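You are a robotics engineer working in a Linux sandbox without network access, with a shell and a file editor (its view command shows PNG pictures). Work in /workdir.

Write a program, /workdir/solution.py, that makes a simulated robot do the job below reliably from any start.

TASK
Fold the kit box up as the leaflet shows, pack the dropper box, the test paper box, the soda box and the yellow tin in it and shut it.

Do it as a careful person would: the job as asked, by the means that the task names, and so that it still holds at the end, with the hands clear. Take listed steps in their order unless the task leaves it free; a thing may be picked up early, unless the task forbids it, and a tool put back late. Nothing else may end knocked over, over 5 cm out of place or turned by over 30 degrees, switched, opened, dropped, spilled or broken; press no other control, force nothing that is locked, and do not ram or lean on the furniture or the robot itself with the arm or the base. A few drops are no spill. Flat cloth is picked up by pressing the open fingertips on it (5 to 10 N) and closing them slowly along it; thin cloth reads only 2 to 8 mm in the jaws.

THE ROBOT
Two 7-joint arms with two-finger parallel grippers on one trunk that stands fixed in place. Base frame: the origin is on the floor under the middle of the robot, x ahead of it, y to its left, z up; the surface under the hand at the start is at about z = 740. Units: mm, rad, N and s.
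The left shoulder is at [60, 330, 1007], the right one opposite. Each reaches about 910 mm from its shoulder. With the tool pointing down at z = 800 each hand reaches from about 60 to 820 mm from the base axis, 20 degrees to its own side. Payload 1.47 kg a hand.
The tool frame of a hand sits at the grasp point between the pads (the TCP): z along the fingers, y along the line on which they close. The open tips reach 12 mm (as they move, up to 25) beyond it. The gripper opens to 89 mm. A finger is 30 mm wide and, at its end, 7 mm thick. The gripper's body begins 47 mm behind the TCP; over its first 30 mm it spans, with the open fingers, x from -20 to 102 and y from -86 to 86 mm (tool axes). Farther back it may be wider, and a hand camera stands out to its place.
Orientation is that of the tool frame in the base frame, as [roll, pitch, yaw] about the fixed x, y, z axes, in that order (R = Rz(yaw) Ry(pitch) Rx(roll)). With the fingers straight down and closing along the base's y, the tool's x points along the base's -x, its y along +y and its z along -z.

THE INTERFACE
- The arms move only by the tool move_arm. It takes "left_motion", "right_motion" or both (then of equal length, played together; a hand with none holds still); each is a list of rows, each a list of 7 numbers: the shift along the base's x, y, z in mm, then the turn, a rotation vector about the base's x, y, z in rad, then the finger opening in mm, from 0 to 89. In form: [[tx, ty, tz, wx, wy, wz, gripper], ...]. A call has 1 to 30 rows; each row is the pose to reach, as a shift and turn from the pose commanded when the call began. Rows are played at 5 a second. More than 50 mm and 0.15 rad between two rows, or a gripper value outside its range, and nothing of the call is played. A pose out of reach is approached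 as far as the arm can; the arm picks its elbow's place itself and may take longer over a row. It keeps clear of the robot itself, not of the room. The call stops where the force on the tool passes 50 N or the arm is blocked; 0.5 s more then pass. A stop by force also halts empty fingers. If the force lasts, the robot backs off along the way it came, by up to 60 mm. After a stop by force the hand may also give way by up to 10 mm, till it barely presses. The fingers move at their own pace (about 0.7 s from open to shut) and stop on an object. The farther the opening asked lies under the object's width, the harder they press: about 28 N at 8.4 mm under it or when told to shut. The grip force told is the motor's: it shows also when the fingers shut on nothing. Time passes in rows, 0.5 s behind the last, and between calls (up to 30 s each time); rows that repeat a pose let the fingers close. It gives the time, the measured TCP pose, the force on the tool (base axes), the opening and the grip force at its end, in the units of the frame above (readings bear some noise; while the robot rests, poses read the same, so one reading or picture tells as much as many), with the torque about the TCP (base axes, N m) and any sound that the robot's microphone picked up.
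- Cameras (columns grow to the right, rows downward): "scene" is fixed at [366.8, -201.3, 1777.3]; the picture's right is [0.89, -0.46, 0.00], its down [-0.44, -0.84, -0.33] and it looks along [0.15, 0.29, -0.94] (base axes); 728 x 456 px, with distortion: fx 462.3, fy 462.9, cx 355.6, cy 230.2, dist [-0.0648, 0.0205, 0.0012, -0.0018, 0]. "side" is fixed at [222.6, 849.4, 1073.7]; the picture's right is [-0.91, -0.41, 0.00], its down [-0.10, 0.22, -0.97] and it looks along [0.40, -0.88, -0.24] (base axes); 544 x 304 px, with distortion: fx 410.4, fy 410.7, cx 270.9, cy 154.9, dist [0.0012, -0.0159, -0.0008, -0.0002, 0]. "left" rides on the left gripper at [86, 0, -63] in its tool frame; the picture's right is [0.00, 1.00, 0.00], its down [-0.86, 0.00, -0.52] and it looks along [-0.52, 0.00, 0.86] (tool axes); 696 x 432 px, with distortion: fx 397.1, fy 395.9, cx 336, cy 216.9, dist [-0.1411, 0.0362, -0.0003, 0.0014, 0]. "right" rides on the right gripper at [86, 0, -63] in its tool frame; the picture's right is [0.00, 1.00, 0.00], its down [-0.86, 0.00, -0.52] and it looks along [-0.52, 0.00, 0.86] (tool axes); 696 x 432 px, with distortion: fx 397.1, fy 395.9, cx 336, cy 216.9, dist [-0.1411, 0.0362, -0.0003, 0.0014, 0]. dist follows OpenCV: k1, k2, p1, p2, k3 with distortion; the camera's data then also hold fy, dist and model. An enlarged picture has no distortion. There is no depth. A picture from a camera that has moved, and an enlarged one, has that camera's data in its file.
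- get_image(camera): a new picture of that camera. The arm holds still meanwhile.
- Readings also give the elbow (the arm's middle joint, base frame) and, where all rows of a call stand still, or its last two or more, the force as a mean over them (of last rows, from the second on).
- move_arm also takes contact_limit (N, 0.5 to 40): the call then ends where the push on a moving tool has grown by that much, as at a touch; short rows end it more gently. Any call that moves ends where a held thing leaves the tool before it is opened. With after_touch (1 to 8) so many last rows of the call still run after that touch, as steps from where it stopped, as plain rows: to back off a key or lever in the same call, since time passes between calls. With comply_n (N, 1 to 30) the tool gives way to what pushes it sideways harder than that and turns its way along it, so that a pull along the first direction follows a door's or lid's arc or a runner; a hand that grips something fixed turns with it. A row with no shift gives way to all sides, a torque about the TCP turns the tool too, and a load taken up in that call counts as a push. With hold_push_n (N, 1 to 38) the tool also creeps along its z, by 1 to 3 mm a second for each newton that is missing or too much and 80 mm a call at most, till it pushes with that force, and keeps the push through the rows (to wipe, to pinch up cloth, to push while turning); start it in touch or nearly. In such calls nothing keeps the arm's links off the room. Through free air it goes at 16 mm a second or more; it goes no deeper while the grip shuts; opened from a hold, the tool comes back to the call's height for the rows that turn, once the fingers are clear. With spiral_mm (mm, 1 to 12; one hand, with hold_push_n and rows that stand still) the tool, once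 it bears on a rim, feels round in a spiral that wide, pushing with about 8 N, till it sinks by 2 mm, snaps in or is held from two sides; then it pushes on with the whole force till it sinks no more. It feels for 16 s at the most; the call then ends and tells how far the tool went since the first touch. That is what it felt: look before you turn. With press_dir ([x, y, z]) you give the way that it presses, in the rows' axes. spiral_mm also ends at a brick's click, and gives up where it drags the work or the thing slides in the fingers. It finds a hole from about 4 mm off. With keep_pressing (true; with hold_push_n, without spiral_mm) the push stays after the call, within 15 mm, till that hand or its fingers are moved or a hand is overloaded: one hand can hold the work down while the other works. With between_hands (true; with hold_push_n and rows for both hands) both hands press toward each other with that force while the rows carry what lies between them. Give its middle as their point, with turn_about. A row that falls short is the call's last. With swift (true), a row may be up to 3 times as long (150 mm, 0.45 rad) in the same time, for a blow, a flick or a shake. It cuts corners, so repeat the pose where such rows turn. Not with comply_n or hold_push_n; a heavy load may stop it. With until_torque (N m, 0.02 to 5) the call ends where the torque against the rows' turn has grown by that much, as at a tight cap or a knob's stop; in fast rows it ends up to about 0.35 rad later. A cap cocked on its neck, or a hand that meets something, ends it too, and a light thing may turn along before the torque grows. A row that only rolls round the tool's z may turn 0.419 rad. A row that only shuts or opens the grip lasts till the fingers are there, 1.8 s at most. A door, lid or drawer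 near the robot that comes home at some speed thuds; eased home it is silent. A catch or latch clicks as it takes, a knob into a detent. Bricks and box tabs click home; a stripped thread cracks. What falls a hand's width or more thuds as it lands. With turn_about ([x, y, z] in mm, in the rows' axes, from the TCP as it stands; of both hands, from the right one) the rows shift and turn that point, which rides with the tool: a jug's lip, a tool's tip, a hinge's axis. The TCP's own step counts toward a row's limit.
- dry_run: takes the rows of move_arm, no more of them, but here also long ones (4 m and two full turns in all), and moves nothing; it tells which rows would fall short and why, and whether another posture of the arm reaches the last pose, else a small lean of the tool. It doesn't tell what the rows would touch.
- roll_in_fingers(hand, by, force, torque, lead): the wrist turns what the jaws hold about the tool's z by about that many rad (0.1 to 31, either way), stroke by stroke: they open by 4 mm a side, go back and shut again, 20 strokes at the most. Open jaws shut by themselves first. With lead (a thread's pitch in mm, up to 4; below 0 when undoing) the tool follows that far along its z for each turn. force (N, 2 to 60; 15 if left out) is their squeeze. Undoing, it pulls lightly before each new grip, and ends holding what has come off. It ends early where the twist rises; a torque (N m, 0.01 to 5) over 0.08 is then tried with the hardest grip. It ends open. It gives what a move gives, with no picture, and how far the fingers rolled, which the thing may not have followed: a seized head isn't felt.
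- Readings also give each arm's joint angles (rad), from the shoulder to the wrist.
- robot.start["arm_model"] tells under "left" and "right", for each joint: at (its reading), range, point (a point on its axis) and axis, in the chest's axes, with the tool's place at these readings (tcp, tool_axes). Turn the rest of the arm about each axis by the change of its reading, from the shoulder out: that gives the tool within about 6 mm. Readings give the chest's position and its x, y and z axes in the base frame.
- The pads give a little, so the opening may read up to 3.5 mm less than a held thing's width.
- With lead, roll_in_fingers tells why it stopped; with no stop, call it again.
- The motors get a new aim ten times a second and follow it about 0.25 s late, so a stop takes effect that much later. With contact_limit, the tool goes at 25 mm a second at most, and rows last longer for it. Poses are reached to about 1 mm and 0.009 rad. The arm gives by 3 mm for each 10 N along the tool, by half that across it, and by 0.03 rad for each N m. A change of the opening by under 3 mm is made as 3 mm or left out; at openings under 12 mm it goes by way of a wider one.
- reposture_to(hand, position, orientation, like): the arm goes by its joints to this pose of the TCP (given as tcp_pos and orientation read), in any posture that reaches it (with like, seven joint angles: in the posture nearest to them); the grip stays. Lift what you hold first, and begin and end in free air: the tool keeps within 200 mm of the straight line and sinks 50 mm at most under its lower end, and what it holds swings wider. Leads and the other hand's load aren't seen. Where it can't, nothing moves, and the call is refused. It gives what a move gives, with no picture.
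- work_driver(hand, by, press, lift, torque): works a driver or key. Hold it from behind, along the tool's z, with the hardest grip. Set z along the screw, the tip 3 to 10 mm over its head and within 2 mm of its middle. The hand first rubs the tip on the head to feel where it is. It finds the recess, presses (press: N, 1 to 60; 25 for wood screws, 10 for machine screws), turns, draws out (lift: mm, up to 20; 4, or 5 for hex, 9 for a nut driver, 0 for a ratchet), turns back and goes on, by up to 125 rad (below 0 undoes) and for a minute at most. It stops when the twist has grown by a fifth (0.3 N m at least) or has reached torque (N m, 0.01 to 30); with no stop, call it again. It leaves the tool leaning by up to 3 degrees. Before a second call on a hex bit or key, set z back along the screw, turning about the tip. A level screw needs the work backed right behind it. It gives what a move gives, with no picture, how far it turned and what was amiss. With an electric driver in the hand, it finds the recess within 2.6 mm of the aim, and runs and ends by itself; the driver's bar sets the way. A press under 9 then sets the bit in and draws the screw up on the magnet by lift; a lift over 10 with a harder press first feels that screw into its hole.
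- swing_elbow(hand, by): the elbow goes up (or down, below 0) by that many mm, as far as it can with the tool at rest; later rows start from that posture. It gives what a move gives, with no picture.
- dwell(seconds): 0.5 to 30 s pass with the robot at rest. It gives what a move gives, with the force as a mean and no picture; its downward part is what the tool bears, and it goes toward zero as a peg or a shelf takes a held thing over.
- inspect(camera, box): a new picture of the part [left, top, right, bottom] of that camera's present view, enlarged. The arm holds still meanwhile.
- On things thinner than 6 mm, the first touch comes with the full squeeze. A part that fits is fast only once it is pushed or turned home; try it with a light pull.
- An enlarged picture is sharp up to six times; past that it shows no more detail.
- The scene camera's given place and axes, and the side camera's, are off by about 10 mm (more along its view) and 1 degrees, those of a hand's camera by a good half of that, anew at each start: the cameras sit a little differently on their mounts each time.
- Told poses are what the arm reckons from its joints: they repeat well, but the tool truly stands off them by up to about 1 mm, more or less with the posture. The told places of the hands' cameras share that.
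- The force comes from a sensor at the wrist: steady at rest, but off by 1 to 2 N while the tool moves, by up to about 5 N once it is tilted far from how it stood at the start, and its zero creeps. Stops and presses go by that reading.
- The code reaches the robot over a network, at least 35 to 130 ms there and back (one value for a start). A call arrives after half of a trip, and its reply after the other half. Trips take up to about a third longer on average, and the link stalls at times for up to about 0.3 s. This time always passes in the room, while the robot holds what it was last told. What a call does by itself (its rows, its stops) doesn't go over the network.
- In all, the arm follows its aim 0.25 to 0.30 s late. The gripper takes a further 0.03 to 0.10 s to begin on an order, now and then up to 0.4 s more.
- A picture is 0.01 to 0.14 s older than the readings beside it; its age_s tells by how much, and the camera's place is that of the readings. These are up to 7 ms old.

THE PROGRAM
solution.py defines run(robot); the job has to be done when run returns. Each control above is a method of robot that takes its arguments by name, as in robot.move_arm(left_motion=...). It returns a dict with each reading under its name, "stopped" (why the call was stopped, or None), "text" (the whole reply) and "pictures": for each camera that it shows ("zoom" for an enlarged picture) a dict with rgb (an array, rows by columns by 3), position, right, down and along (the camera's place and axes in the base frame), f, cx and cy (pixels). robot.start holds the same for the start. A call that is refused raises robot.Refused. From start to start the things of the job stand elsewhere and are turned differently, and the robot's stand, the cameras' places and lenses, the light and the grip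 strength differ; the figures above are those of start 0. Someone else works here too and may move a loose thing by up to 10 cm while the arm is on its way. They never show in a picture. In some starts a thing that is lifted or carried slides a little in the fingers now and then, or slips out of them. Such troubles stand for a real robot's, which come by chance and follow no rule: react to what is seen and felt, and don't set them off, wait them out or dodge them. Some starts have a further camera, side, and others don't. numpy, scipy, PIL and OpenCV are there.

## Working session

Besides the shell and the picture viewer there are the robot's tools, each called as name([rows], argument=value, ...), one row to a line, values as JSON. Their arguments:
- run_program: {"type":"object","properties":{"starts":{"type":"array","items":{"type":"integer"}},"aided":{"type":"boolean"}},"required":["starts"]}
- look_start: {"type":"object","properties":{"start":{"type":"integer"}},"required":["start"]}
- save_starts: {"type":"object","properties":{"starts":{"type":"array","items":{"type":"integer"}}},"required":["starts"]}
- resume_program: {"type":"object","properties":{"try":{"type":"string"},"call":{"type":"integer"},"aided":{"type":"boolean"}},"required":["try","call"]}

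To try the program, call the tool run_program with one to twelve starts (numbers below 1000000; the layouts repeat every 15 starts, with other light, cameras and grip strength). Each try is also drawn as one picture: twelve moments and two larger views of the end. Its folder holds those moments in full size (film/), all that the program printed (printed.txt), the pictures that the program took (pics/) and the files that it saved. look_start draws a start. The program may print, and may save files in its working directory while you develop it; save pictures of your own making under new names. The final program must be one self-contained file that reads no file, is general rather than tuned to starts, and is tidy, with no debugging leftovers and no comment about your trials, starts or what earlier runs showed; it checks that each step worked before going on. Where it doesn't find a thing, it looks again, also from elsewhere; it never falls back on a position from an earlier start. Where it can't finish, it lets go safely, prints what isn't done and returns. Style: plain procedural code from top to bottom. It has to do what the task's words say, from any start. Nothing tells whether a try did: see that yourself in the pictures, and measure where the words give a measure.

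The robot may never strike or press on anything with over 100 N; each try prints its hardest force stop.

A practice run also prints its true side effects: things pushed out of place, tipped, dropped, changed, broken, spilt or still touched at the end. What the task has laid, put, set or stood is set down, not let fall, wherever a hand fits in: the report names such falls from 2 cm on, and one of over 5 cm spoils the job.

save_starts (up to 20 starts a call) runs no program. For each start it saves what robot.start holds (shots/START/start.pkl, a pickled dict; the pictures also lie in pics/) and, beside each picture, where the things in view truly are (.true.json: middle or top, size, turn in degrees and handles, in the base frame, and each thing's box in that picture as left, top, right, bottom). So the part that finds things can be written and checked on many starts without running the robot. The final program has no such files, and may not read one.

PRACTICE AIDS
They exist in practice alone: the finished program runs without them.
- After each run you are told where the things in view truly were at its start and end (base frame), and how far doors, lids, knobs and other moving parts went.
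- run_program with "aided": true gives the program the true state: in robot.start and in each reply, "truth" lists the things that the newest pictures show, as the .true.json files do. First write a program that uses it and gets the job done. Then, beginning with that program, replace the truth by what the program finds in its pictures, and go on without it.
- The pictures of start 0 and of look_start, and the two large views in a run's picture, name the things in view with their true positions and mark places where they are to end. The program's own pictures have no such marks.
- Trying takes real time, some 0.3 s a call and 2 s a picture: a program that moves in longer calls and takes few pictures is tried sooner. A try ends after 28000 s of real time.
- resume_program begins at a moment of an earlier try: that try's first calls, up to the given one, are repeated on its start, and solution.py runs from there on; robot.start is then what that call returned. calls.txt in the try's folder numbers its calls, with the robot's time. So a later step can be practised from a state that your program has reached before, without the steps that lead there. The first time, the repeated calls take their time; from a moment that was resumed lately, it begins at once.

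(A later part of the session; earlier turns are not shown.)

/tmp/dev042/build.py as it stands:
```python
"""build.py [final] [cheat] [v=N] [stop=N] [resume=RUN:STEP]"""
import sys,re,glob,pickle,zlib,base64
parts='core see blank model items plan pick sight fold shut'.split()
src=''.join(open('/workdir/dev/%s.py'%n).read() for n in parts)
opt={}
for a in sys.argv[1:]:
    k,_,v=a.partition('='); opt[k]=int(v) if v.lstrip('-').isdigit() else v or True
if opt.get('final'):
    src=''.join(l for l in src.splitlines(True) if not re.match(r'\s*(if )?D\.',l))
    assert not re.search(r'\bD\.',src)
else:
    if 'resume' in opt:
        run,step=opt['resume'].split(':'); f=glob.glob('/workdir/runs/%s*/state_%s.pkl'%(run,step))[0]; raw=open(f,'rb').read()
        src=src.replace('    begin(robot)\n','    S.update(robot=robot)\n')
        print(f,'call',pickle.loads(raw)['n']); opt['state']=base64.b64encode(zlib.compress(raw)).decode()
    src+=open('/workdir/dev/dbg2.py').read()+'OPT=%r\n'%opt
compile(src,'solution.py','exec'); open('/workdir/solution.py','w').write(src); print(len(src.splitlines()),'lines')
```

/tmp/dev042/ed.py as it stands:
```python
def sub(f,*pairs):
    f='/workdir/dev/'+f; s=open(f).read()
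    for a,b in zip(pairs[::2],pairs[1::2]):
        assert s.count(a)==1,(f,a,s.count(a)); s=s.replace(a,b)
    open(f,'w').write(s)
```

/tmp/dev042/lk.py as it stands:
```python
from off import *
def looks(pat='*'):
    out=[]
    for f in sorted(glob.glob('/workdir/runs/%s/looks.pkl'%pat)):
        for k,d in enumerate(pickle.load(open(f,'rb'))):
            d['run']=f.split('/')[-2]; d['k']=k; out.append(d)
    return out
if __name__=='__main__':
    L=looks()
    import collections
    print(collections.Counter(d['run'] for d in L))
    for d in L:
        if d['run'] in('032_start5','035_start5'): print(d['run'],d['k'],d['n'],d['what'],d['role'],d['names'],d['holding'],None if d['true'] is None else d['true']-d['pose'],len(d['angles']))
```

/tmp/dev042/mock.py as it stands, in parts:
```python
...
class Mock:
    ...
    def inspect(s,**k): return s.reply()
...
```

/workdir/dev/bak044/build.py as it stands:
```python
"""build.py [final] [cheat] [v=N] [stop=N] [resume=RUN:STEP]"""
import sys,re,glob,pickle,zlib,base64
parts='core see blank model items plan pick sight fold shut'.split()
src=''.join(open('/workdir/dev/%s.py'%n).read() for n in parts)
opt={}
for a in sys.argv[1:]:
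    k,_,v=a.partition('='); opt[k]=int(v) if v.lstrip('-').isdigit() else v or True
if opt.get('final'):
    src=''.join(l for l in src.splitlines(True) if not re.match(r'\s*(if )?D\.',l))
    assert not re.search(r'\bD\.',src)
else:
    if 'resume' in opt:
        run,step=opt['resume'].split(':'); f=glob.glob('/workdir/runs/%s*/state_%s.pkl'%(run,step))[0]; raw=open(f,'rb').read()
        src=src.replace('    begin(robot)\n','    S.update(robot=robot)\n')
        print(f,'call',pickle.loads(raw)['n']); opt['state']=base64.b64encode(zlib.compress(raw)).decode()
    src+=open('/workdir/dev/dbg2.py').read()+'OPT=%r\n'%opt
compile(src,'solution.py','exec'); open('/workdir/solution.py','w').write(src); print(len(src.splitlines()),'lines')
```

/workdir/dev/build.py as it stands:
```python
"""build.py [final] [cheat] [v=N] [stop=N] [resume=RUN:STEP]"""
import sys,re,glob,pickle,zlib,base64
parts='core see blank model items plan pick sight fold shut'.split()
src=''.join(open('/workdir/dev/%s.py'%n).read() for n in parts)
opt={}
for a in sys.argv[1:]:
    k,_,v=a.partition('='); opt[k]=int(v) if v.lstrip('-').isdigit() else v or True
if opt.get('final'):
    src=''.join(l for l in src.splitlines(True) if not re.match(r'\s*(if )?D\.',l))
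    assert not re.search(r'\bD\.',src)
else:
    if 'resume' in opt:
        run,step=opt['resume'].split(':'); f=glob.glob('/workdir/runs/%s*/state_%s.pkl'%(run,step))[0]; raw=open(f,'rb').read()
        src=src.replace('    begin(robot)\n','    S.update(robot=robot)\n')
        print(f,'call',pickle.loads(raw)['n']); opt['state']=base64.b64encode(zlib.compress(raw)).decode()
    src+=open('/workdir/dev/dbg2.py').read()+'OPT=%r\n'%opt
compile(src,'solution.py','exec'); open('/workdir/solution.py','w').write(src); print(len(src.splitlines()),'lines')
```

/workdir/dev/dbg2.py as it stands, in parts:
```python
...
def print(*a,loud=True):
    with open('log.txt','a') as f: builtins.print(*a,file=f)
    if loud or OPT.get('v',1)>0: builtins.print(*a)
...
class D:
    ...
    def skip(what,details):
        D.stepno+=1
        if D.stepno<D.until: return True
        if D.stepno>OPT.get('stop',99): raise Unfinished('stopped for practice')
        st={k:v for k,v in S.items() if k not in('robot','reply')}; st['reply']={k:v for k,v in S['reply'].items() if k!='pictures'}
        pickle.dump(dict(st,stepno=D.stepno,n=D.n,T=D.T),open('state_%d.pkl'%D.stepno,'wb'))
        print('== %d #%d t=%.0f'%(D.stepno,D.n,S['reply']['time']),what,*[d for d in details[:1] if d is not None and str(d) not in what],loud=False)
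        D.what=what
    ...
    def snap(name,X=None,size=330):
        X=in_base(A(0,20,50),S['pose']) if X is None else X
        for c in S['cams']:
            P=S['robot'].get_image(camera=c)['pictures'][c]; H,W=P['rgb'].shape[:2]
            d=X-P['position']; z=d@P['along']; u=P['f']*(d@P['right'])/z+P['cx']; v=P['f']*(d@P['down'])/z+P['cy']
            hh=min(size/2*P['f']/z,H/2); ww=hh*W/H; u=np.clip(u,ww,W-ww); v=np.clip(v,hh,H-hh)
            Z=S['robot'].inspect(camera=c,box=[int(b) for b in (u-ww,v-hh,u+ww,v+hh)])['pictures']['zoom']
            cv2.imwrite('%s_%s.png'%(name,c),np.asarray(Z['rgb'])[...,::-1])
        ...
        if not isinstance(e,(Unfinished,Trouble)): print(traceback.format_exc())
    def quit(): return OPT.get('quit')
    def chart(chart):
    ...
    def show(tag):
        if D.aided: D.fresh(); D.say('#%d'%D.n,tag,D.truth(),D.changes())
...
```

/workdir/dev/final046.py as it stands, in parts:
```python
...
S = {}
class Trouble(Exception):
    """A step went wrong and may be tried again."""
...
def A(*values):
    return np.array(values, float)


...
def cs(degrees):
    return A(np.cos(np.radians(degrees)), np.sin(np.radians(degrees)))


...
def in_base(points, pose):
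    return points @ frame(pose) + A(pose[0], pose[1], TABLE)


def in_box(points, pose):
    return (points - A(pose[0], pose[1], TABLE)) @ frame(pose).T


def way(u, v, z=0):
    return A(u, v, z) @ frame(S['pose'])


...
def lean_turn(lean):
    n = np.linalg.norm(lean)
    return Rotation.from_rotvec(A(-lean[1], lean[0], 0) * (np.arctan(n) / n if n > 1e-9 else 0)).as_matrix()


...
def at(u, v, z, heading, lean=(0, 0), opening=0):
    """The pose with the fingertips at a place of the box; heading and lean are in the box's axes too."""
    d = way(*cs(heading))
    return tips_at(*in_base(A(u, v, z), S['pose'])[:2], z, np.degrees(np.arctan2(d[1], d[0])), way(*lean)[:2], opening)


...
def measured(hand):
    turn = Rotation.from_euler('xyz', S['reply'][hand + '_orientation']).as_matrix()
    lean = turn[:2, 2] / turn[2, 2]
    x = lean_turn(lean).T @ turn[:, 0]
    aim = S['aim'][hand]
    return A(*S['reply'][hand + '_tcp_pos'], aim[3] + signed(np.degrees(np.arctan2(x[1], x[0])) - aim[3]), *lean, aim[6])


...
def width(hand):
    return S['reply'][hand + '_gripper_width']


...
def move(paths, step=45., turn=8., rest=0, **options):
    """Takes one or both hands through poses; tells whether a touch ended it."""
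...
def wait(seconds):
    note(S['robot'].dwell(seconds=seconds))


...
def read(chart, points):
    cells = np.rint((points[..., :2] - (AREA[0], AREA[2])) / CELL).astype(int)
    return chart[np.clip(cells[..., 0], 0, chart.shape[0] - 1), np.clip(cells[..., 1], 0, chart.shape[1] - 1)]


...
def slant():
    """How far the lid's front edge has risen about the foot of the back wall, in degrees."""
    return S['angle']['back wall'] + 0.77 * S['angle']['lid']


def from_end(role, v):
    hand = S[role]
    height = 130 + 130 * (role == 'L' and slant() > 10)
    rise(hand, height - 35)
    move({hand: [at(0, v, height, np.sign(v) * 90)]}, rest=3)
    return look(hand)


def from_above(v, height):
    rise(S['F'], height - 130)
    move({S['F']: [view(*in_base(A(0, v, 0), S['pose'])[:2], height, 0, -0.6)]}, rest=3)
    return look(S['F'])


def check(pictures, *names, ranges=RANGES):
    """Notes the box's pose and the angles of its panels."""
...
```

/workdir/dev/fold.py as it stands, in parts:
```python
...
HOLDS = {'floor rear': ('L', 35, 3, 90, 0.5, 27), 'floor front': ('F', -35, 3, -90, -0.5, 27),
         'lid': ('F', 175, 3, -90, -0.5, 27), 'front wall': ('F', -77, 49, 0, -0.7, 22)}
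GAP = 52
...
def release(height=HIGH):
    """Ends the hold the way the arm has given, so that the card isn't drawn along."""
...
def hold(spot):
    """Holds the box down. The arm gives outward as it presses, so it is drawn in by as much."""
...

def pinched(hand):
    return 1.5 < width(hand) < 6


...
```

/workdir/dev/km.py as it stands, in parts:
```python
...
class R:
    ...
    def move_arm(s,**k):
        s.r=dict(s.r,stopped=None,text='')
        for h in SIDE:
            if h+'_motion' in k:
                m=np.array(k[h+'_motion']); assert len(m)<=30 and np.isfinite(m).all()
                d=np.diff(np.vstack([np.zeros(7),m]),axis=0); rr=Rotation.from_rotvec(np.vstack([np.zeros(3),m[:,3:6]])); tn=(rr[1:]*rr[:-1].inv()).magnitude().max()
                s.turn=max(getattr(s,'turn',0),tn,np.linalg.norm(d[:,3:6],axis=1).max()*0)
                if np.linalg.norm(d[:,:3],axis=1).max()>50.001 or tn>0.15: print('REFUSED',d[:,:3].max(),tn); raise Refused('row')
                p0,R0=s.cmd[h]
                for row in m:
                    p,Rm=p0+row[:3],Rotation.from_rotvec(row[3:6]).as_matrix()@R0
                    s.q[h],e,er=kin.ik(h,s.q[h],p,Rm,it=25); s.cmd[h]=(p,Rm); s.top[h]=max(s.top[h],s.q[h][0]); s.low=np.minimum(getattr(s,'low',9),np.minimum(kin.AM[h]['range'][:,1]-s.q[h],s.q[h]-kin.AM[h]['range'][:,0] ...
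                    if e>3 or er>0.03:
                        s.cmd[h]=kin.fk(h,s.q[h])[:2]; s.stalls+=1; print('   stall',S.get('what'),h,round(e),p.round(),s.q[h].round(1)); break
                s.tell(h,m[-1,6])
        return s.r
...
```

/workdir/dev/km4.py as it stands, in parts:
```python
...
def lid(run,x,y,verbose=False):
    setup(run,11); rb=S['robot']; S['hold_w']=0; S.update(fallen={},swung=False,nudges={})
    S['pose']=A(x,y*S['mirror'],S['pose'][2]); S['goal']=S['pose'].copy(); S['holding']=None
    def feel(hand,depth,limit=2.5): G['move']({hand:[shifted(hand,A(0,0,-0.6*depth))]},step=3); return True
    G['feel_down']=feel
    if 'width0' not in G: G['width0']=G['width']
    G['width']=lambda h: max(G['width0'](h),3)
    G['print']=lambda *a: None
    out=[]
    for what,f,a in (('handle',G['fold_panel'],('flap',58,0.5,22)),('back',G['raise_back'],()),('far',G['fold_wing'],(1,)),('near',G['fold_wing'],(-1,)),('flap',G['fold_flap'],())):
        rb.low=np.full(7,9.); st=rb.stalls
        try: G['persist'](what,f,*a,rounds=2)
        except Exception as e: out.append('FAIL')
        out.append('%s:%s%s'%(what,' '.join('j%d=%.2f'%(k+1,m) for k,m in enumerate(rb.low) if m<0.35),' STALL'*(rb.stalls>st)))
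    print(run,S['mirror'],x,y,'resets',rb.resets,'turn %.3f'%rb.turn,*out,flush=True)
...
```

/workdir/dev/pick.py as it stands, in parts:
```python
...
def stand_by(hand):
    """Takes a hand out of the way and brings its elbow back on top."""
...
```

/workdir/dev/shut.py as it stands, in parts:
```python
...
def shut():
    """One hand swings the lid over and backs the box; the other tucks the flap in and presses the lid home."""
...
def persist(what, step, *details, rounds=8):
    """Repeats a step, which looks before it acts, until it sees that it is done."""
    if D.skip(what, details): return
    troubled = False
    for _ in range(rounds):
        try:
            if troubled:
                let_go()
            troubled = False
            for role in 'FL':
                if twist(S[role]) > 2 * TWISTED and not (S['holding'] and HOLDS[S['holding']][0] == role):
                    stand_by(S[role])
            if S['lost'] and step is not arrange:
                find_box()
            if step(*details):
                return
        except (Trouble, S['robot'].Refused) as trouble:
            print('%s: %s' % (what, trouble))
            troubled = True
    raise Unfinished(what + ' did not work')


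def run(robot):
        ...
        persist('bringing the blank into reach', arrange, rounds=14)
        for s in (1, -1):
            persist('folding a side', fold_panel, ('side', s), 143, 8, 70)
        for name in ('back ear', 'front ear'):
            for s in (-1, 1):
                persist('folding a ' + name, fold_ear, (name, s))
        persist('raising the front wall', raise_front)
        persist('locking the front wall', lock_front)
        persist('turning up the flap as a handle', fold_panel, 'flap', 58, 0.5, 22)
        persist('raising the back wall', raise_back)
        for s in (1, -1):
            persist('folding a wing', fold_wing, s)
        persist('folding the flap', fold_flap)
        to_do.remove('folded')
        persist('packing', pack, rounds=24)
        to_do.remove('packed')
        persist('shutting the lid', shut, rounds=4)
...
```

```bash
cd /workdir/dev; python3 - <<'E'
src=open('fold.py').read()
a=src.index('def pinched(')
new='''def pinch(hand, path, what, **pace):
    move({hand: path}, rest=4, **pace)
    D.log(what, hand); D.show('pinched'); D.snap('pinch%d' % D.n, measured(hand)[:3], 240)
    if not pinched(hand):
        raise Trouble('the %s is not in the jaws' % what)


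def pinched(hand):
    return 1.5 < width(hand) < 6


def on_flap(a, f, opening, out=0, aside=0):
    """The pose that pinches the flap, with the lid slanting by a and the flap folded by f."""
    along = cs(a + f)
    v, z = A(86.5, 1.5) + 211 * cs(a) + (16 + out) * along + aside * cs(a + f - 90)
    return at(0, v, z, 0, (-0.15 * (a > 70), along[0] / along[1]), opening)


def raise_back():
    """Pinches the flap and lifts the lid by it until the back wall stands. The flap is straightened on the way."""
    hand = S['L']
    pose = lambda a, *rest: on_flap(a, np.interp(a, (0, 50, 100), (55, 5, -5)), *rest)
    if slant() > 10:
        stand_by(hand)
        check([from_above(0, 290)], 'back wall', 'lid')
        if S['angle']['back wall'] >= 26:
            return True
    hold('front wall')
    start = slant()
    move({hand: [pose(start, 30, 90, 15), pose(start, 30, 30, 15)]}, step=25, rest=1)
    pinch(hand, [pose(start, *p) for p in ((30, 12, 15), (16, 4, 8), (6, 0, 2), (0, 0, 0))], 'flap', step=3)
    S['angle'].update({'back wall': 40, 'flap': 16})
    move({hand: [pose(a, 0) for a in np.linspace(start, 100, 16)]}, step=20, rest=5)
    D.log('up', hand, S['F']); D.show('up')
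    wait(6)
    move({hand: [pose(a, 0) for a in np.linspace(100, slant(), 10)]}, step=20, rest=1)
    move({hand: [pose(slant(), 30, out) for out in (12, 12, 80)]}, step=15, rest=1)
    release()


def on_wing(s, a, f, tilt, opening, out=0, steep=0):
    """The pose that pinches a wing's upper corner, with the lid slanting by a and the wing folded by f.
    The hand is tilted off the wing's crease, and may slant more steeply than the lid."""
    wing = lambda a: A((0, *cs(a)), (s * cs(f)[0], *cs(a + 90) * cs(f)[1]))
    axis, camera_side = A(cs(tilt), s * cs(tilt + 90)) @ wing(max(a, steep))
    lean = axis[:2] / axis[2]
    x = camera_side @ lean_turn(lean)
    place = A(77 * s, 86.5, 1.5) + A(182, 34) @ wing(a) + (out - 12) * axis
    return at(*place, np.degrees(np.arctan2(x[1], x[0])), lean, opening)


def fold_wing(s):
    """Lifts the lid by a wing and rolls the wing so far past square that it springs back to about square.
    The grip is changed half way: the first one is in easy reach, the second keeps the hand off the lid."""
    hand = S['L']
    path = lambda first, last, count=10: [on_wing(s, *p) for p in np.linspace(first, last, count)]
    hold('front wall')
    check([from_end('L', 270)], ('wing', s))
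    a, f, tilt = slant(), S['angle']['wing', s], 8 * (s < 0)
    if f >= 84:
        return True
    steep = np.interp(f, (0, 88), (70, 45))
    move({hand: path((a, f, tilt, 56, 110, steep), (a, f, tilt, 56, 40, steep), 2)}, step=30, rest=1)
    pinch(hand, path((a, f, tilt, 56, 0, steep), (steep, f, tilt, 12, 0, steep), 6) + [on_wing(s, steep, f, tilt, 0)], 'wing', step=10)
    move({hand: path((steep, f, tilt, 0), (45, 88, tilt, 0))}, turn=6, rest=1)
    D.log('half', hand); D.show('half')
    pinch(hand, path((45, 88, tilt, 8), (45, 88, 35, 8), 5) + [on_wing(s, 45, 88, 35, 0)], 'wing', turn=6)
    S['angle']['wing', s] = 88
    move({hand: path((45, 88, 35, 0), (65, 150, 35, 0))}, turn=5, rest=3)
    D.log('rolled', hand, S['F']); D.show('rolled'); D.snap('rolled%d' % D.n, measured(hand)[:3], 240)
    wait(20)
    D.show('waited')
    move({hand: path((65, 150, 35, 0), (a, 88, 35, 0))}, turn=6, rest=1)
    move({hand: [on_wing(s, a, 88, 35, 40, out) for out in (0, 0, 0, 0, 90)]}, step=15, rest=1)


def fold_flap():
    """Pinches the flap and folds it in, but leaves it springy enough to hold the lid shut."""
    hand = S['L']
    hold('front wall')
    check([from_end('L', 270)], 'flap')
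    a, f = slant(), S['angle']['flap']
    if f >= 48:
        return True
    pinch(hand, [on_flap(a, f, 60, 80), on_flap(a, f, 60), on_flap(a, f, 0)], 'flap', step=20)
    S['angle']['flap'] = 58
    move({hand: [on_flap(*p, 0) for p in np.linspace((a, f), (a - 8, 102), 10)]}, turn=5, rest=3)
    D.log('folded', hand, S['F']); D.show('folded'); D.snap('folded%d' % D.n, measured(hand)[:3], 240)
    wait(6)
    move({hand: [on_flap(*p, 0) for p in np.linspace((a - 8, 102), (a, 58), 6)]}, turn=6, rest=1)
    move({hand: [on_flap(a, 58, 50, out) for out in (0, 0, 0, 0, 70)]}, step=15, rest=1)
'''
open('fold.py','w').write(src[:a]+new)
E
sed -i 's/rb.low=np.full(7,9.); st=rb.stalls/rb.low=np.full(7,9.); st=rb.stalls; rb.j6=9/; s/,. STALL.\*(rb.stalls>st)))/," STALL"*(rb.stalls>st)+" s%.2f"%rb.j6))/' km4.py
sed -i 's/s.top\[h\]=max(s.top\[h\],s.q\[h\]\[0\]);/s.top[h]=max(s.top[h],s.q[h][0]); s.j6=min(getattr(s,"j6",9),abs(s.q[h][5]));/' km.py
(python3 km4.py 045_start61 2>&1 | cut -c1-200 > /tmp/a.txt &  python3 km4.py 045_start62 2>&1 | cut -c1-200 | head -20 > /tmp/b.txt; wait); cat /tmp/a.txt /tmp/b.txt
```

```text
045_start61 1 455 -9 resets 1 turn 0.144 handle: s0.36 back: s0.37 far: s0.28 near:j4=0.22 s0.59 flap: s0.90
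045_start61 1 455 -137 resets 1 turn 0.144 handle: s0.35 back: s0.37 far: s0.35 near:j4=0.34 j7=0.19 s0.35 flap: s0.82
045_start61 1 505 -73 resets 0 turn 0.144 handle: s0.34 back: s0.35 far: s0.31 near:j7=0.30 s0.44 flap: s0.90
045_start61 1 550 -9 resets 0 turn 0.144 handle: s0.34 back: s0.38 far: s0.27 near: s0.55 flap: s0.96
045_start61 1 550 -120 resets 0 turn 0.144 handle: s0.33 back: s0.34 far: s0.32 near:j7=0.22 s0.46 flap: s0.92
045_start61 1 595 -50 resets 0 turn 0.144 handle: s0.33 back: s0.39 far: s0.36 near:j7=0.32 s0.57 flap: s1.00
045_start61 1 595 -90 resets 0 turn 0.144 handle: s0.33 back: s0.35 far: s0.34 near:j7=0.25 s0.53 flap: s0.98
045_start62 -1 455 -9 resets 1 turn 0.144 handle: s0.35 back: s0.37 far: s0.28 near:j4=0.23 s0.60 flap: s0.90
045_start62 -1 455 -137 resets 1 turn 0.144 handle: s0.35 back: s0.36 far: s0.34 near:j4=0.34 j7=0.21 s0.35 flap: s0.83
045_start62 -1 505 -73 resets 0 turn 0.144 handle: s0.36 back: s0.35 far: s0.31 near:j7=0.33 s0.44 flap: s0.90
045_start62 -1 550 -9 resets 0 turn 0.144 handle: s0.37 back: s0.38 far: s0.26 near: s0.56 flap: s0.96
045_start62 -1 550 -120 resets 0 turn 0.144 handle: s0.35 back: s0.32 far: s0.31 near:j7=0.25 s0.47 flap: s0.94
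045_start62 -1 595 -50 resets 0 turn 0.144 handle: s0.36 back: s0.38 far: s0.36 near: s0.58 flap: s1.01
045_start62 -1 595 -90 resets 0 turn 0.144 handle: s0.35 back: s0.36 far: s0.35 near:j7=0.28 s0.54 flap: s1.00
```

```bash
cd /workdir/dev; python3 build.py aided resume=045_start62:11 stop=15
```

```text
/workdir/runs/045_start62/state_11.pkl call 247
1765 lines
```

resume_program(try="045_start62", call=247, aided=true)

```text
start 62: the program ran to its end; ended at 821 s after 215 calls; force stops 0; side effects: none; picture: runs/047_start62/film.png
truly, at the start (base frame, mm): kit box middle [500.0, 9.0, 741.0], turned 153.0 degrees; dropper box middle [622.0, -401.0, 750.0], turned -53.0 degrees; kit box inside top [499.0, 8.0, 743.0], turned 153.0 degrees; test paper box middle [538.0, 276.0, 749.0], turned 130.0 degrees; soda box middle [670.0, -293.0, 750.0], turned 52.0 degrees; yellow tin middle [722.0, 227.0, 749.0], turned -89.0 degrees; kit box right front ear middle [456.0, 157.0, 741.0], turned to -0.0 degrees (shut 90.0, open 0.0); kit box inner wall middle [574.0, 157.0, 741.0], turned to -0.0 degrees (shut 90.0, open 0.0); kit box wall top middle [562.0, 133.0, 741.0], turned to -0.0 degrees (shut 90.0, open 0.0); kit box front wall middle [550.0, 108.0, 741.0], turned to -0.0 degrees (shut 90.0, open 0.0); kit box lid middle [403.0, -184.0, 741.0], turned to -0.0 degrees (shut 90.0, open 0.0); kit box left lid wing middle [486.0, -230.0, 741.0], turned to 0.0 degrees (shut 90.0, open 0.0); kit box back wall middle [450.0, -90.0, 741.0], turned to -0.0 degrees (shut 90.0, open 0.0); kit box right side middle [405.0, 57.0, 741.0], turned to 0.0 degrees (shut 90.0, open 0.0); kit box right lid wing middle [316.0, -144.0, 741.0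], turned to 0.0 degrees (shut 90.0, open 0.0); kit box left back ear middle [544.0, -137.0, 741.0], turned to 0.0 degrees (shut 90.0, open 0.0)
truly, at the end (base frame, mm): kit box middle [445.0, 84.0, 741.0], turned -178.0 degrees; dropper box middle [622.0, -401.0, 750.0], turned -53.0 degrees; kit box inside top [445.0, 82.0, 743.0], turned -178.0 degrees; test paper box middle [538.0, 276.0, 749.0], turned 130.0 degrees; soda box middle [670.0, -293.0, 750.0], turned 52.0 degrees; yellow tin middle [722.0, 227.0, 749.0], turned -89.0 degrees; peg pot middle [560.0, 441.0, 760.0], turned -90.0 degrees; clothes peg middle [445.0, 456.0, 745.0], turned -70.0 degrees; kit box lid flap middle [455.0, -191.0, 860.0], turned to 14.7 degrees (shut 90.0, open 0.0); crucible shelf middle [560.0, -611.0, 754.0], turned -20.0 degrees; kit box wall top middle [442.0, 167.0, 789.0], turned to 91.0 degrees (shut 90.0, open 0.0); kit box left front ear middle [495.0, 169.0, 766.0], turned to 89.6 degrees (shut 90.0, open 0.0); kit box front wall middle [442.0, 171.0, 766.0], turned to 89.4 degrees (shut 90.0, open 0.0); desiccator lid middle [710.0, -621.0, 765.0], turned -90.0 degrees; kit box inner wall middle [442.0, 163.0, 766.0], turned to 88.2 degrees (shut 90.0, open 0.0); kit box left lid wing middle [548.0, -114.0, 797.0], turned to 0.3 degrees (shut 90.0, open 0.0)
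truly, parts that move: kit box right front ear turns from 90 (shut) to 0 (open) degrees: -0 at the start, -11.8 to 146.4 on the way, 89.6 at the end; kit box inner wall turns from 90 (shut) to 0 (open) degrees: -0 at the start, -0 to 109 on the way, 88.2 at the end; kit box wall top turns from 90 (shut) to 0 (open) degrees: -0 at the start, -0.1 to 97.7 on the way, 91 at the end; kit box front wall turns from 90 (shut) to 0 (open) degrees: -0 at the start, -0.1 to 90.6 on the way, 89.4 at the end; kit box lid turns from 90 (shut) to 0 (open) degrees: -0 at the start, -1.1 to 79.8 on the way, 34.6 at the end; kit box left lid wing turns from 90 (shut) to 0 (open) degrees: 0 at the start, 0 to 0.3 on the way, 0.3 at the end; kit box back wall turns from 90 (shut) to 0 (open) degrees: -0 at the start, -0.1 to 6.5 on the way, 3.4 at the end; kit box right side turns from 90 (shut) to 0 (open) degrees: 0 at the start, 0 to 140.2 on the way, 89.3 at the end
ing the back wall: the flap is not in the jaws
   #344 [450.3  27.2 181.9] sc374 2s back wa=4 lid=42 | err [  0.7 -20.4   0.1] back wa=2
   #344 MISREAD [  0.7 -20.4   0.1] back wa=4/2 lid=42/37
   #348 [450.3  27.2 181.9] sc210 2s | err [  0.7 -20.4   0.2] flap=9
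   #348 MISREAD [  0.7 -20.4   0.2]
raising the back wall: the box is not seen where it was
   #356 [444.3  45.6 183.6] sc591 4s | err [-5.4 -2.   1.8] 
   #356 MISREAD [-5.4 -2.   1.8]
   twisted right [ 0.8  0.1 -1.   1.9  0.1  1.2  0.8]
   untwisted [-0.   0.  -0.2  1.9  0.   1.2  0.9] None [ 539.9 -419.7 1002.3  -60.     0.     0.    89. ]
   #362 [449.7  46.2 181.6] sc707 3s back wa=0 lid=42 | err [ 0.1 -1.4 -0.2] 
   #366 [450.7  40.6 181.8] sc384 2s | err [ 1.1 -7.   0. ] 
   #366 MISREAD [ 1.1 -7.   0. ]
   hold front wall l[  0.7 -78.6  52.3] F[ 1.1  0.9 21.7] w0.0
   flap r[  0.1 274.8 130.3] F[0.3 3.5 2.4] w0.0
   #374 pinched [449.6  48.1 181.6] lid=41 flap=14
raising the back wall: the flap is not in the jaws
   #390 [447.7  55.  182.3] sc694 2s back wa=1 lid=43 | err [-0.5 -1.8  0.2] lid=39
   #394 [448.5  55.4 181.9] sc456 1s | err [ 0.3 -1.4 -0.1] flap=9
   hold front wall l[  0.7 -77.8  52.4] F[ 1.7  2.2 21.1] w0.0
   flap r[  0.1 271.  133.9] F[-0.4  3.9  3.1] w0.0
   #402 pinched [448.3  57.1 182.1] wall to=91 inner w=88 lid=35 flap=49
raising the back wall: the flap is not in the jaws
   #407 SHORT left 13.43 [-0.4 -0.6  0.8] [ 0.5  0.  -0.3  2.5  1.   0.7 -0.6]
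   #418 [446.1  58.2 182.3] sc365 2s back wa=2 lid=42 | err [  0.7 -19.4  -0.1] 
   #418 MISREAD [  0.7 -19.4  -0.1] back wa=2/2 lid=42/36
   #422 [446.9  56.2 182.1] sc308 2s | err [  1.5 -21.4  -0.2] flap=14
   #422 MISREAD [  1.5 -21.4  -0.2]
raising the back wall: the front wall is not where it should be
   #433 [446.1  58.6 182.1] sc368 2s back wa=4 lid=42 | err [  0.7 -19.7  -0.2] 
   #433 MISREAD [  0.7 -19.7  -0.2] back wa=4/2 lid=42/36
   #437 [446.5  58.2 182.3] sc251 1s | err [  1.1 -20.    0.1] 
   #437 MISREAD [  1.1 -20.    0.1]
raising the back wall: the front wall is not where it should be
   #448 [445.7  61.4 182.3] sc358 2s back wa=4 lid=40 | err [  0.5 -20.    0.4] 
   #448 MISREAD [  0.5 -20.    0.4] back wa=4/3 lid=40/35
   #452 [446.9  60.6 181.8] sc310 1s | err [  1.7 -20.8  -0.1] 
   #452 MISREAD [  1.7 -20.8  -0.1]
raising the back wall: the front wall is not where it should be
The kit box is not folded, not packed, not shut: raising the back wall did not work.
   #462 end [445.   83.6 182. ]
```

```bash
cd /workdir/runs/047_start62; head -60 log.txt | cut -c1-220; ls | head -60
```

```text
== 11 #247 t=479 turning up the flap as a handle
   #248 SHORT right 16.99 [-0.3  0.2  0.3] [ 0.8  0.3 -0.3  2.2  1.   0.6  1.2]
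   #253 [455.1  22.8 181.6] sc723 1s | err [ 0.1 -0.8 -0. ] front w=89 wall to=81 inner w=97 front e+=89 side-=88 front e-=89
   hold lid l[  0.6 175.5   9.7] F[-1.7  0.2 27.4] w0.0
   #261 [455.3  21.8 181.7] sc645 1s flap=2 | err [ 0.  -1.5  0.1] side+=88 back ea+=88 back ea-=90
   braced l[  0.3 174.5   9.5] F[-1.6 -6.4 26.9] w0.0
   lift 0.9 [36.8  0.5] [30.3 22.2] [22.6 30.4] [-2.8 10.1  6.2]
   further r[  1.4 280.8  40.6] F[-6.8  8.9 15.1] w54.0
   #272 lifted [455.3  23.3 181.6] flap=34
   over r[ -0.2 289.4  22.8] F[ 0.1  1.9 -0.4] w52.1
   #281 [455.3  22.  181.7] sc639 1s flap=35 | err [-0.1 -1.2  0.1] 
== 12 #281 t=539 raising the back wall
   #282 SHORT left 18.88 [-0.4 -0.4  0.8] [0.8 0.6 0.1 1.9 0.7 0.4 1.8]
   #287 [454.7  21.6 181.7] sc705 1s | err [-0.7 -1.6  0.2] 
   hold front wall l[ -0.6 -78.6  51.1] F[ 0.2  0.4 22.5] w0.0
   flap r[ -0.2 304.7  17.1] F[-1.7 -1.1  8.5] w3.1
   #295 pinched [454.4  26.4 181.7] flap=54
   up r[ -0.8  49.7 224.1] F[-0.1  1.6 -0.2] w2.7 l[ -0.4 -82.6  50.5] F[-1.2 -5.6 21.6] w0.0
   #303 up [453.6  25.6 180.9] wall to=84 inner w=95 lid=79 flap=-19
   #307 SHORT left 14.73 [-0.5 -0.7  0.8] [ 0.3  0.1  0.   2.4  1.   0.7 -0.5]
   #315 [451.7  27.6 181.6] sc714 2s back wa=3 lid=42 | err [-0.3 -1.6  0.2] back wa=6 lid=34
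   #319 [452.3  24.8 181.6] sc307 1s | err [ 0.3 -4.4  0.2] flap=4
   #319 MISREAD [ 0.3 -4.4  0.2]
   hold front wall l[  0.4 -78.5  50.9] F[ 2.   1.  21.4] w0.0
   #325 stopped: stopped in row 16 (right hand): the held thing left the tool; the commanded pose is now th l[ -0.  -77.7  51. ] F[ 1.4  1.7 21.3] r[  0.2 270.7 138.5] F[-0.4  3.1  2.8]
   flap r[  0.5 268.2 136.9] F[-0.4  4.3  3.6] w0.0
   #328 pinched [451.6  29.9 181.6] lid=37 flap=44
raising the back wall: the flap is not in the jaws
   #344 [450.3  27.2 181.9] sc374 2s back wa=4 lid=42 | err [  0.7 -20.4   0.1] back wa=2
   #344 MISREAD [  0.7 -20.4   0.1] back wa=4/2 lid=42/37
   #348 [450.3  27.2 181.9] sc210 2s | err [  0.7 -20.4   0.2] flap=9
   #348 MISREAD [  0.7 -20.4   0.2]
raising the back wall: the box is not seen where it was
   #356 [444.3  45.6 183.6] sc591 4s | err [-5.4 -2.   1.8] 
   #356 MISREAD [-5.4 -2.   1.8]
   twisted right [ 0.8  0.1 -1.   1.9  0.1  1.2  0.8]
   untwisted [-0.   0.  -0.2  1.9  0.   1.2  0.9] None [ 539.9 -419.7 1002.3  -60.     0.     0.    89. ]
   #362 [449.7  46.2 181.6] sc707 3s back wa=0 lid=42 | err [ 0.1 -1.4 -0.2] 
   #366 [450.7  40.6 181.8] sc384 2s | err [ 1.1 -7.   0. ] 
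   #366 MISREAD [ 1.1 -7.   0. ]
   hold front wall l[  0.7 -78.6  52.3] F[ 1.1  0.9 21.7] w0.0
   flap r[  0.1 274.8 130.3] F[0.3 3.5 2.4] w0.0
   #374 pinched [449.6  48.1 181.6] lid=41 flap=14
raising the back wall: the flap is not in the jaws
   #390 [447.7  55.  182.3] sc694 2s back wa=1 lid=43 | err [-0.5 -1.8  0.2] lid=39
   #394 [448.5  55.4 181.9] sc456 1s | err [ 0.3 -1.4 -0.1] flap=9
   hold front wall l[  0.7 -77.8  52.4] F[ 1.7  2.2 21.1] w0.0
   flap r[  0.1 271.  133.9] F[-0.4  3.9  3.1] w0.0
   #402 pinched [448.3  57.1 182.1] wall to=91 inner w=88 lid=35 flap=49
raising the back wall: the flap is not in the jaws
   #407 SHORT left 13.43 [-0.4 -0.6  0.8] [ 0.5  0.  -0.3  2.5  1.   0.7 -0.6]
   #418 [446.1  58.2 182.3] sc365 2s back wa=2 lid=42 | err [  0.7 -19.4  -0.1] 
   #418 MISREAD [  0.7 -19.4  -0.1] back wa=2/2 lid=42/36
   #422 [446.9  56.2 182.1] sc308 2s | err [  1.5 -21.4  -0.2] flap=14
   #422 MISREAD [  1.5 -21.4  -0.2]
raising the back wall: the front wall is not where it should be
   #433 [446.1  58.6 182.1] sc368 2s back wa=4 lid=42 | err [  0.7 -19.7  -0.2] 
   #433 MISREAD [  0.7 -19.7  -0.2] back wa=4/2 lid=42/36
   #437 [446.5  58.2 182.3] sc251 1s | err [  1.1 -20.    0.1] 
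   #437 MISREAD [  1.1 -20.    0.1]
calls.txt
errs.pkl
film
film.png
log.txt
looks.pkl
pics
pinch295_scene.png
pinch295_side.png
pinch328_scene.png
pinch328_side.png
pinch374_scene.png
pinch374_side.png
pinch402_scene.png
pinch402_side.png
printed.txt
solution.py
state_11.pkl
state_12.pkl
```

```bash
cd /workdir/runs/047_start62; ls pics | head -60 | tr '\n' ' '; sed -n 1,400p calls.txt | cut -c1-150 | sed -n '288,312p'; grep -A14 "raising the back wall" ../045_start62/log.txt | cut -c1-200 | head -30; cat ../../dev/mont.py
```

```text
289_side.json 289_side.png 293_right.json 293_right.png 294_scene.json 294_scene.png 295_side.json 295_side.png 301_right.json 301_right.png 302_scene.json 302_scene.png 303_side.json 303_side.png 313_scene.json 313_scene.png 314_side.json 314_side.png 321_right.json 321_right.png 322_scene.json 322_scene.png 323_side.json 323_side.png 327_right.json 327_right.png 328_scene.json 328_scene.png 329_side.json 329_side.png 336_scene.json 336_scene.png 337_side.json 337_side.png 338_scene.json 338_scene.png 339_zoom.json 339_zoom.png 340_side.json 340_side.png 341_zoom.json 341_zoom.png 344_scene.json 344_scene.png 345_side.json 345_side.png 355_left.json 355_left.png 356_scene.json 356_scene.png 357_side.json 357_side.png 359_right.json 359_right.png 360_scene.json 360_scene.png 361_side.json 361_side.png 369_scene.json 369_scene.png 288 550.5 s move_arm
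289 552.7 s move_arm
290 554.4 s move_arm
291 556.0 s move_arm
292 560.0 s move_arm
293 564.2 s move_arm
294 564.3 s get_image
295 564.4 s get_image
296 564.5 s get_image
297 564.6 s inspect
298 564.7 s get_image
299 564.8 s inspect
300 571.4 s move_arm
301 573.2 s move_arm
302 573.3 s get_image
303 573.4 s get_image
304 580.0 s dwell
305 584.6 s move_arm
306 586.9 s move_arm
307 589.1 s move_arm
308 590.1 s move_arm
309 591.1 s move_arm
310 594.4 s move_arm
311 595.6 s move_arm
312 598.2 s move_arm
== 14 #329 t=629 raising the back wall
   #330 SHORT left 18.43 [-0.1 -0.6  0.7] [0.8 0.6 0.1 1.9 0.7 0.4 1.8]
   #335 [454.7  23.2 181.3] sc789 1s | err [-0.5 -0.2  0. ] 
   hold front wall l[  0.3 -78.7  52.8] F[ 2.2  2.3 20.8] w0.0
   flap r[ -0.1 296.8  20.6] F[-1.4 -1.   0.3] w3.1
   up r[ -0.9  42.4 227.4] F[-2.3  1.2  0.9] w3.1 l[ -0.5 -78.3  51.7] F[ 0.9  1.9 22.1] w0.0
   #344 up [454.4  24.  180.9] wall to=90 inner w=88 back wa=90 lid=11 flap=9
   #348 SHORT left 14.16 [-0.3 -0.6  0.8] [ 0.3  0.1  0.   2.4  1.   0.7 -0.5]
   #356 [453.7  24.2 181.3] sc761 2s back wa=39 lid=0 | err [-0.1 -1.  -0.1] back wa=38 lid=0
== 15 #356 t=685 packing
   #360 [453.3  24.2 181.6] sc749 1s | err [-0.5 -1.   0.2] 
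   see dropper box right 126 0.93 [ 622.2 -400. ] err [0.2 1. ] 1
   grip dropper box 29.6 6.0 [-0.  0.] False [157.1 428.5   4. ]
   route 72 [175. 350.] [175.  55.] [35. 44.]
   DROP dropper box 35 44 -> [35.4 44.2 13. ]
import sys,glob,os
from PIL import Image, ImageDraw
# usage: mont.py out cols width files...   (files relative to the last run folder unless they exist)
out,cols,w=sys.argv[1],int(sys.argv[2]),int(sys.argv[3])
d=os.environ.get('RUN') or sorted(glob.glob('/workdir/runs/*'))[-1]
fs=[]
for a in sys.argv[4:]:
    g=sorted(glob.glob(a)) or sorted(glob.glob(d+'/'+a)) or sorted(glob.glob(d+'/'+a+'.png'))
    fs+=[x for x in g if x.endswith('.png')]
ims=[Image.open(f).convert('RGB') for f in fs]
ims=[i.resize((w,int(i.height*w/i.width)),Image.LANCZOS) for i in ims]
h=max(i.height for i in ims); rows=(len(ims)+cols-1)//cols
W=Image.new('RGB',(w*cols,h*rows)); D=ImageDraw.Draw(W)
for k,(i,f) in enumerate(zip(ims,fs)):
    W.paste(i,(w*(k%cols),h*(k//cols))); D.text((w*(k%cols)+3,h*(k//cols)+2),'/'.join(f.split('/')[-2:])[:-4],fill=(255,255,0))
W.save('/workdir/v/'+out+'.png'); print(d,len(fs),W.size)
```

```bash
cd /workdir/dev; python3 mont.py out 2 640 pinch295_side.png pinch295_scene.png pics/345_side.png pics/344_scene.png
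```

```text
/workdir/runs/047_start62 4 (1280, 800)
```

View /workdir/v/out.png

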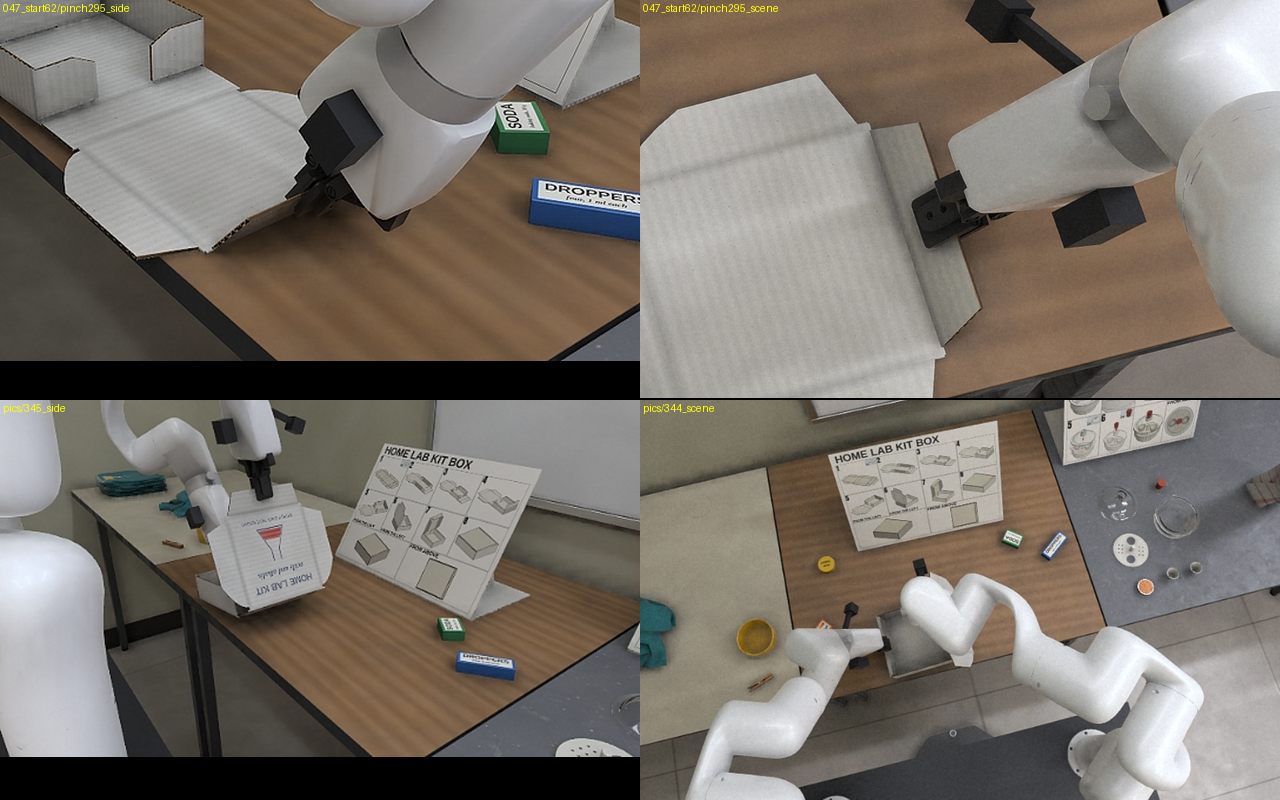

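```bash
cd /workdir/dev; python3 - <<'E'
from ed import sub
import inspect; print(inspect.getsource(sub))
src=open('fold.py').read()
src=src.replace("""         'lid': ('F', 175, 3, -90, -0.5, 27), 'front wall': ('F', -77, 49, 0, -0.7, 22)}""",
"""         'lid': ('F', 175, 3, -90, -0.5, 27), 'floor': ('F', -12, 0, 0, -0.3, 24), 'front wall': ('F', -77, 49, 0, -0.7, 22)}""")
a=src.index('def on_flap(')
head,tail=src[:a],src[a:]
tail=tail.replace("hold('front wall')","hold('floor')")
tail=tail.replace("""    v, z = A(86.5, 1.5) + 211 * cs(a) + (16 + out) * along + aside * cs(a + f - 90)""","""    v, z = A(86.5, 1.5) + 211 * cs(a) + (20 + out) * along + aside * cs(a + f - 90)""")
tail=tail.replace("""    pose = lambda a, *rest: on_flap(a, np.interp(a, (0, 50, 100), (55, 5, -5)), *rest)""","""    pose = lambda a, *rest: on_flap(a, np.interp(a, (0, 50, 96), (55, 5, 0)), *rest)""")
tail=tail.replace("""    move({hand: [pose(start, 30, 90, 15), pose(start, 30, 30, 15)]}, step=25, rest=1)
    pinch(hand, [pose(start, *p) for p in ((30, 12, 15), (16, 4, 8), (6, 0, 2), (0, 0, 0))], 'flap', step=3)
    S['angle'].update({'back wall': 40, 'flap': 16})
    move({hand: [pose(a, 0) for a in np.linspace(start, 100, 16)]}, step=20, rest=5)
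    D.log('up', hand, S['F']); D.show('up')
    wait(6)
    move({hand: [pose(a, 0) for a in np.linspace(100, slant(), 10)]}, step=20, rest=1)
    move({hand: [pose(slant(), 30, out) for out in (12, 12, 80)]}, step=15, rest=1)
""","""    move({hand: [pose(start, 30, 90, 9), pose(start, 30, 30, 9)]}, step=25, rest=1)
    pinch(hand, [pose(start, *p) for p in ((30, 8, 9), (26, 0, 7), (14, 0, 3), (6, 0, 1), (0, 0, 0))], 'flap', step=3)
    S['angle'].update({'back wall': 40, 'flap': 16})
    move({hand: [pose(a, 0, 1.5) for a in np.linspace(start + 3, 96, 16)]}, step=20, rest=5)
    D.log('up', hand, S['F']); D.show('up'); D.snap('up%d' % D.n, in_base(A(0, 40, 160), S['pose']), 420)
    wait(6)
    move({hand: [pose(a, 0, 1.5) for a in np.linspace(96, slant(), 10)]}, step=20, rest=1)
    move({hand: [pose(slant(), 30, out) for out in (2, 2, 2, 80)]}, step=15, rest=1)
""")
open('fold.py','w').write(head+tail)
s=open('shut.py').read().replace("fold_panel, 'flap', 58, 0.5, 22)","fold_panel, 'flap', 66, 0.5, 28)"); open('shut.py','w').write(s)
E
sed -i "s/('flap',58,0.5,22)/('flap',66,0.5,28)/" km4.py
cat > km6.py <<'E'
"""clearance between the hands in the lid steps"""
from km4 import *
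def cloud(h,q):
    p,Rm,P,Z=kin.fk(h,q); out=[]
    for z in np.arange(-47,-150,-15):
        for x in(-8,8):
            for y in(-30,0,30): out.append((*(p+Rm@A(x,y,z)),24))
    for z in np.arange(-150,-290,-20): out.append((*(p+Rm@A(0,0,z)),48))
    for z in (10,-10,-30): out.append((*(p+Rm@A(0,0,z)),22))
    out+= [(*(p+Rm@A(88,0,-72)),22),(*(p+Rm@A(-41,0,-100)),26)]
    for a,b in zip(P[3:6],list(P[4:6])+[p+Rm@A(0,0,-250)]):
        out+=[(*c,52) for c in np.linspace(a,b,10)]
    return np.array(out)
best={}
ik0=kin.ik
def ik(h,q,p,Rm,**k):
    r=ik0(h,q,p,Rm,**k); o='left' if h=='right' else 'right'
    a,b=cloud(h,r[0]),cloud(o,S['robot'].q[o]); d=np.linalg.norm(a[:,None,:3]-b[:,:3],axis=2)-a[:,None,3]-b[:,3]
    i,j=np.unravel_index(d.argmin(),d.shape); w=S.get('what')
    if d.min()<best.get(w,(999,))[0]: best[w]=(round(d.min()),h[0],i,j,in_box(a[i,:3],S['pose']).round().tolist(),in_box(b[j,:3],S['pose']).round().tolist())
    return r
kin.ik=ik
for x,y in ((458,-25),(554,-113),(592,-73)):
    best.clear(); lid(sys.argv[1],x,y)
    for w,b in best.items(): print('   ',w,*b)
E
(python3 km6.py 045_start61 2>&1 | cut -c1-200 > /tmp/a.txt &  python3 km6.py 045_start62 2>&1 | cut -c1-200 > /tmp/b.txt; wait); cat /tmp/a.txt /tmp/b.txt
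```

```text
def sub(f,*pairs):
    f='/workdir/dev/'+f; s=open(f).read()
    for a,b in zip(pairs[::2],pairs[1::2]):
        assert s.count(a)==1,(f,a,s.count(a)); s=s.replace(a,b)
    open(f,'w').write(s)

045_start61 1 458 -25 resets 1 turn 0.144 handle: s0.36 back: s0.45 far: s0.29 near:j4=0.23 j7=0.35 s0.54 flap: s0.90
    handle 21 r 53 53 [0.0, 156.0, 260.0] [-0.0, 229.0, 254.0]
    back 28 l 53 53 [-1.0, 229.0, 254.0] [-6.0, 154.0, 225.0]
    far 94 l 52 36 [-28.0, 90.0, 232.0] [-14.0, -34.0, 169.0]
    near 123 l 0 36 [-27.0, 124.0, 233.0] [-14.0, -34.0, 169.0]
    flap 60 l 48 83 [0.0, 47.0, 340.0] [-6.0, -95.0, 268.0]
045_start61 1 554 -113 resets 0 turn 0.144 handle: s0.33 back: s0.42 far: s0.40 near:j7=0.23 s0.47 flap: s0.94
    handle 21 r 53 53 [0.0, 156.0, 260.0] [-0.0, 229.0, 254.0]
    back 27 l 53 53 [-0.0, 229.0, 254.0] [-7.0, 155.0, 225.0]
    far 93 l 52 36 [-21.0, 90.0, 235.0] [-15.0, -33.0, 169.0]
    near 122 l 0 36 [-27.0, 125.0, 233.0] [-15.0, -33.0, 169.0]
    flap 54 l 48 79 [-0.0, 47.0, 340.0] [-40.0, -84.0, 270.0]
045_start61 1 592 -73 resets 0 turn 0.144 handle: s0.33 back: s0.42 far: s0.39 near:j7=0.28 s0.54 flap: s1.00
    handle 21 r 53 53 [-0.0, 156.0, 260.0] [-0.0, 229.0, 254.0]
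    back 28 l 53 53 [-0.0, 229.0, 254.0] [-7.0, 155.0, 225.0]
    far 93 l 52 36 [-28.0, 91.0, 232.0] [-15.0, -33.0, 169.0]
    near 123 l 0 36 [-28.0, 125.0, 233.0] [-15.0, -33.0, 169.0]
    flap 58 l 48 82 [-0.0, 47.0, 340.0] [-15.0, -93.0, 268.0]
045_start62 -1 458 -25 resets 1 turn 0.144 handle: s0.36 back: s0.38 far: s0.29 near:j4=0.24 s0.56 flap: s0.91
    handle 21 l 53 53 [0.0, 156.0, 260.0] [-0.0, 229.0, 254.0]
    back 29 r 53 53 [-1.0, 229.0, 254.0] [-5.0, 154.0, 225.0]
    far 95 r 52 38 [-28.0, 91.0, 232.0] [-14.0, -34.0, 169.0]
    near 124 r 2 38 [-27.0, 125.0, 233.0] [-14.0, -34.0, 169.0]
    flap 60 r 48 83 [0.0, 47.0, 340.0] [-6.0, -95.0, 268.0]
045_start62 -1 554 -113 resets 0 turn 0.144 handle: s0.35 back: s0.40 far: s0.39 near:j7=0.26 s0.48 flap: s0.95
    handle 21 l 53 53 [-0.0, 156.0, 260.0] [-0.0, 229.0, 254.0]
    back 28 r 53 53 [-0.0, 229.0, 254.0] [-7.0, 155.0, 225.0]
    far 93 r 52 38 [-21.0, 90.0, 235.0] [-15.0, -33.0, 169.0]
    near 122 r 2 38 [-28.0, 125.0, 233.0] [-15.0, -33.0, 169.0]
    flap 57 r 48 81 [-0.0, 47.0, 340.0] [-24.0, -91.0, 268.0]
045_start62 -1 592 -73 resets 0 turn 0.144 handle: s0.35 back: s0.44 far: s0.38 near:j7=0.32 s0.55 flap: s1.01
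    handle 21 l 53 53 [-0.0, 156.0, 260.0] [-0.0, 229.0, 254.0]
    back 28 r 53 53 [-0.0, 229.0, 254.0] [-7.0, 155.0, 225.0]
    far 94 r 52 38 [-35.0, 92.0, 229.0] [-15.0, -33.0, 169.0]
    near 123 r 2 38 [-28.0, 125.0, 233.0] [-15.0, -33.0, 169.0]
    flap 58 r 48 83 [-0.0, 47.0, 340.0] [-7.0, -94.0, 268.0]
```

```bash
cd /workdir/dev; python3 - <<'E'
from ed import sub
sub('shut.py',"    if D.skip(what, details): return\n","    if D.skip(what, details): return\n    if D.few(step): rounds = 3\n")
sub('dbg2.py',"    def quit():","    def few(step): return OPT.get('few') and step.__name__ in ('raise_back','fold_wing','fold_flap')\n    def quit():")
E
grep -n "class Quiet" -A6 lk.py; python3 build.py aided resume=045_start62:11 stop=15 few
```

```text
/workdir/runs/045_start62/state_11.pkl call 247
1767 lines
```

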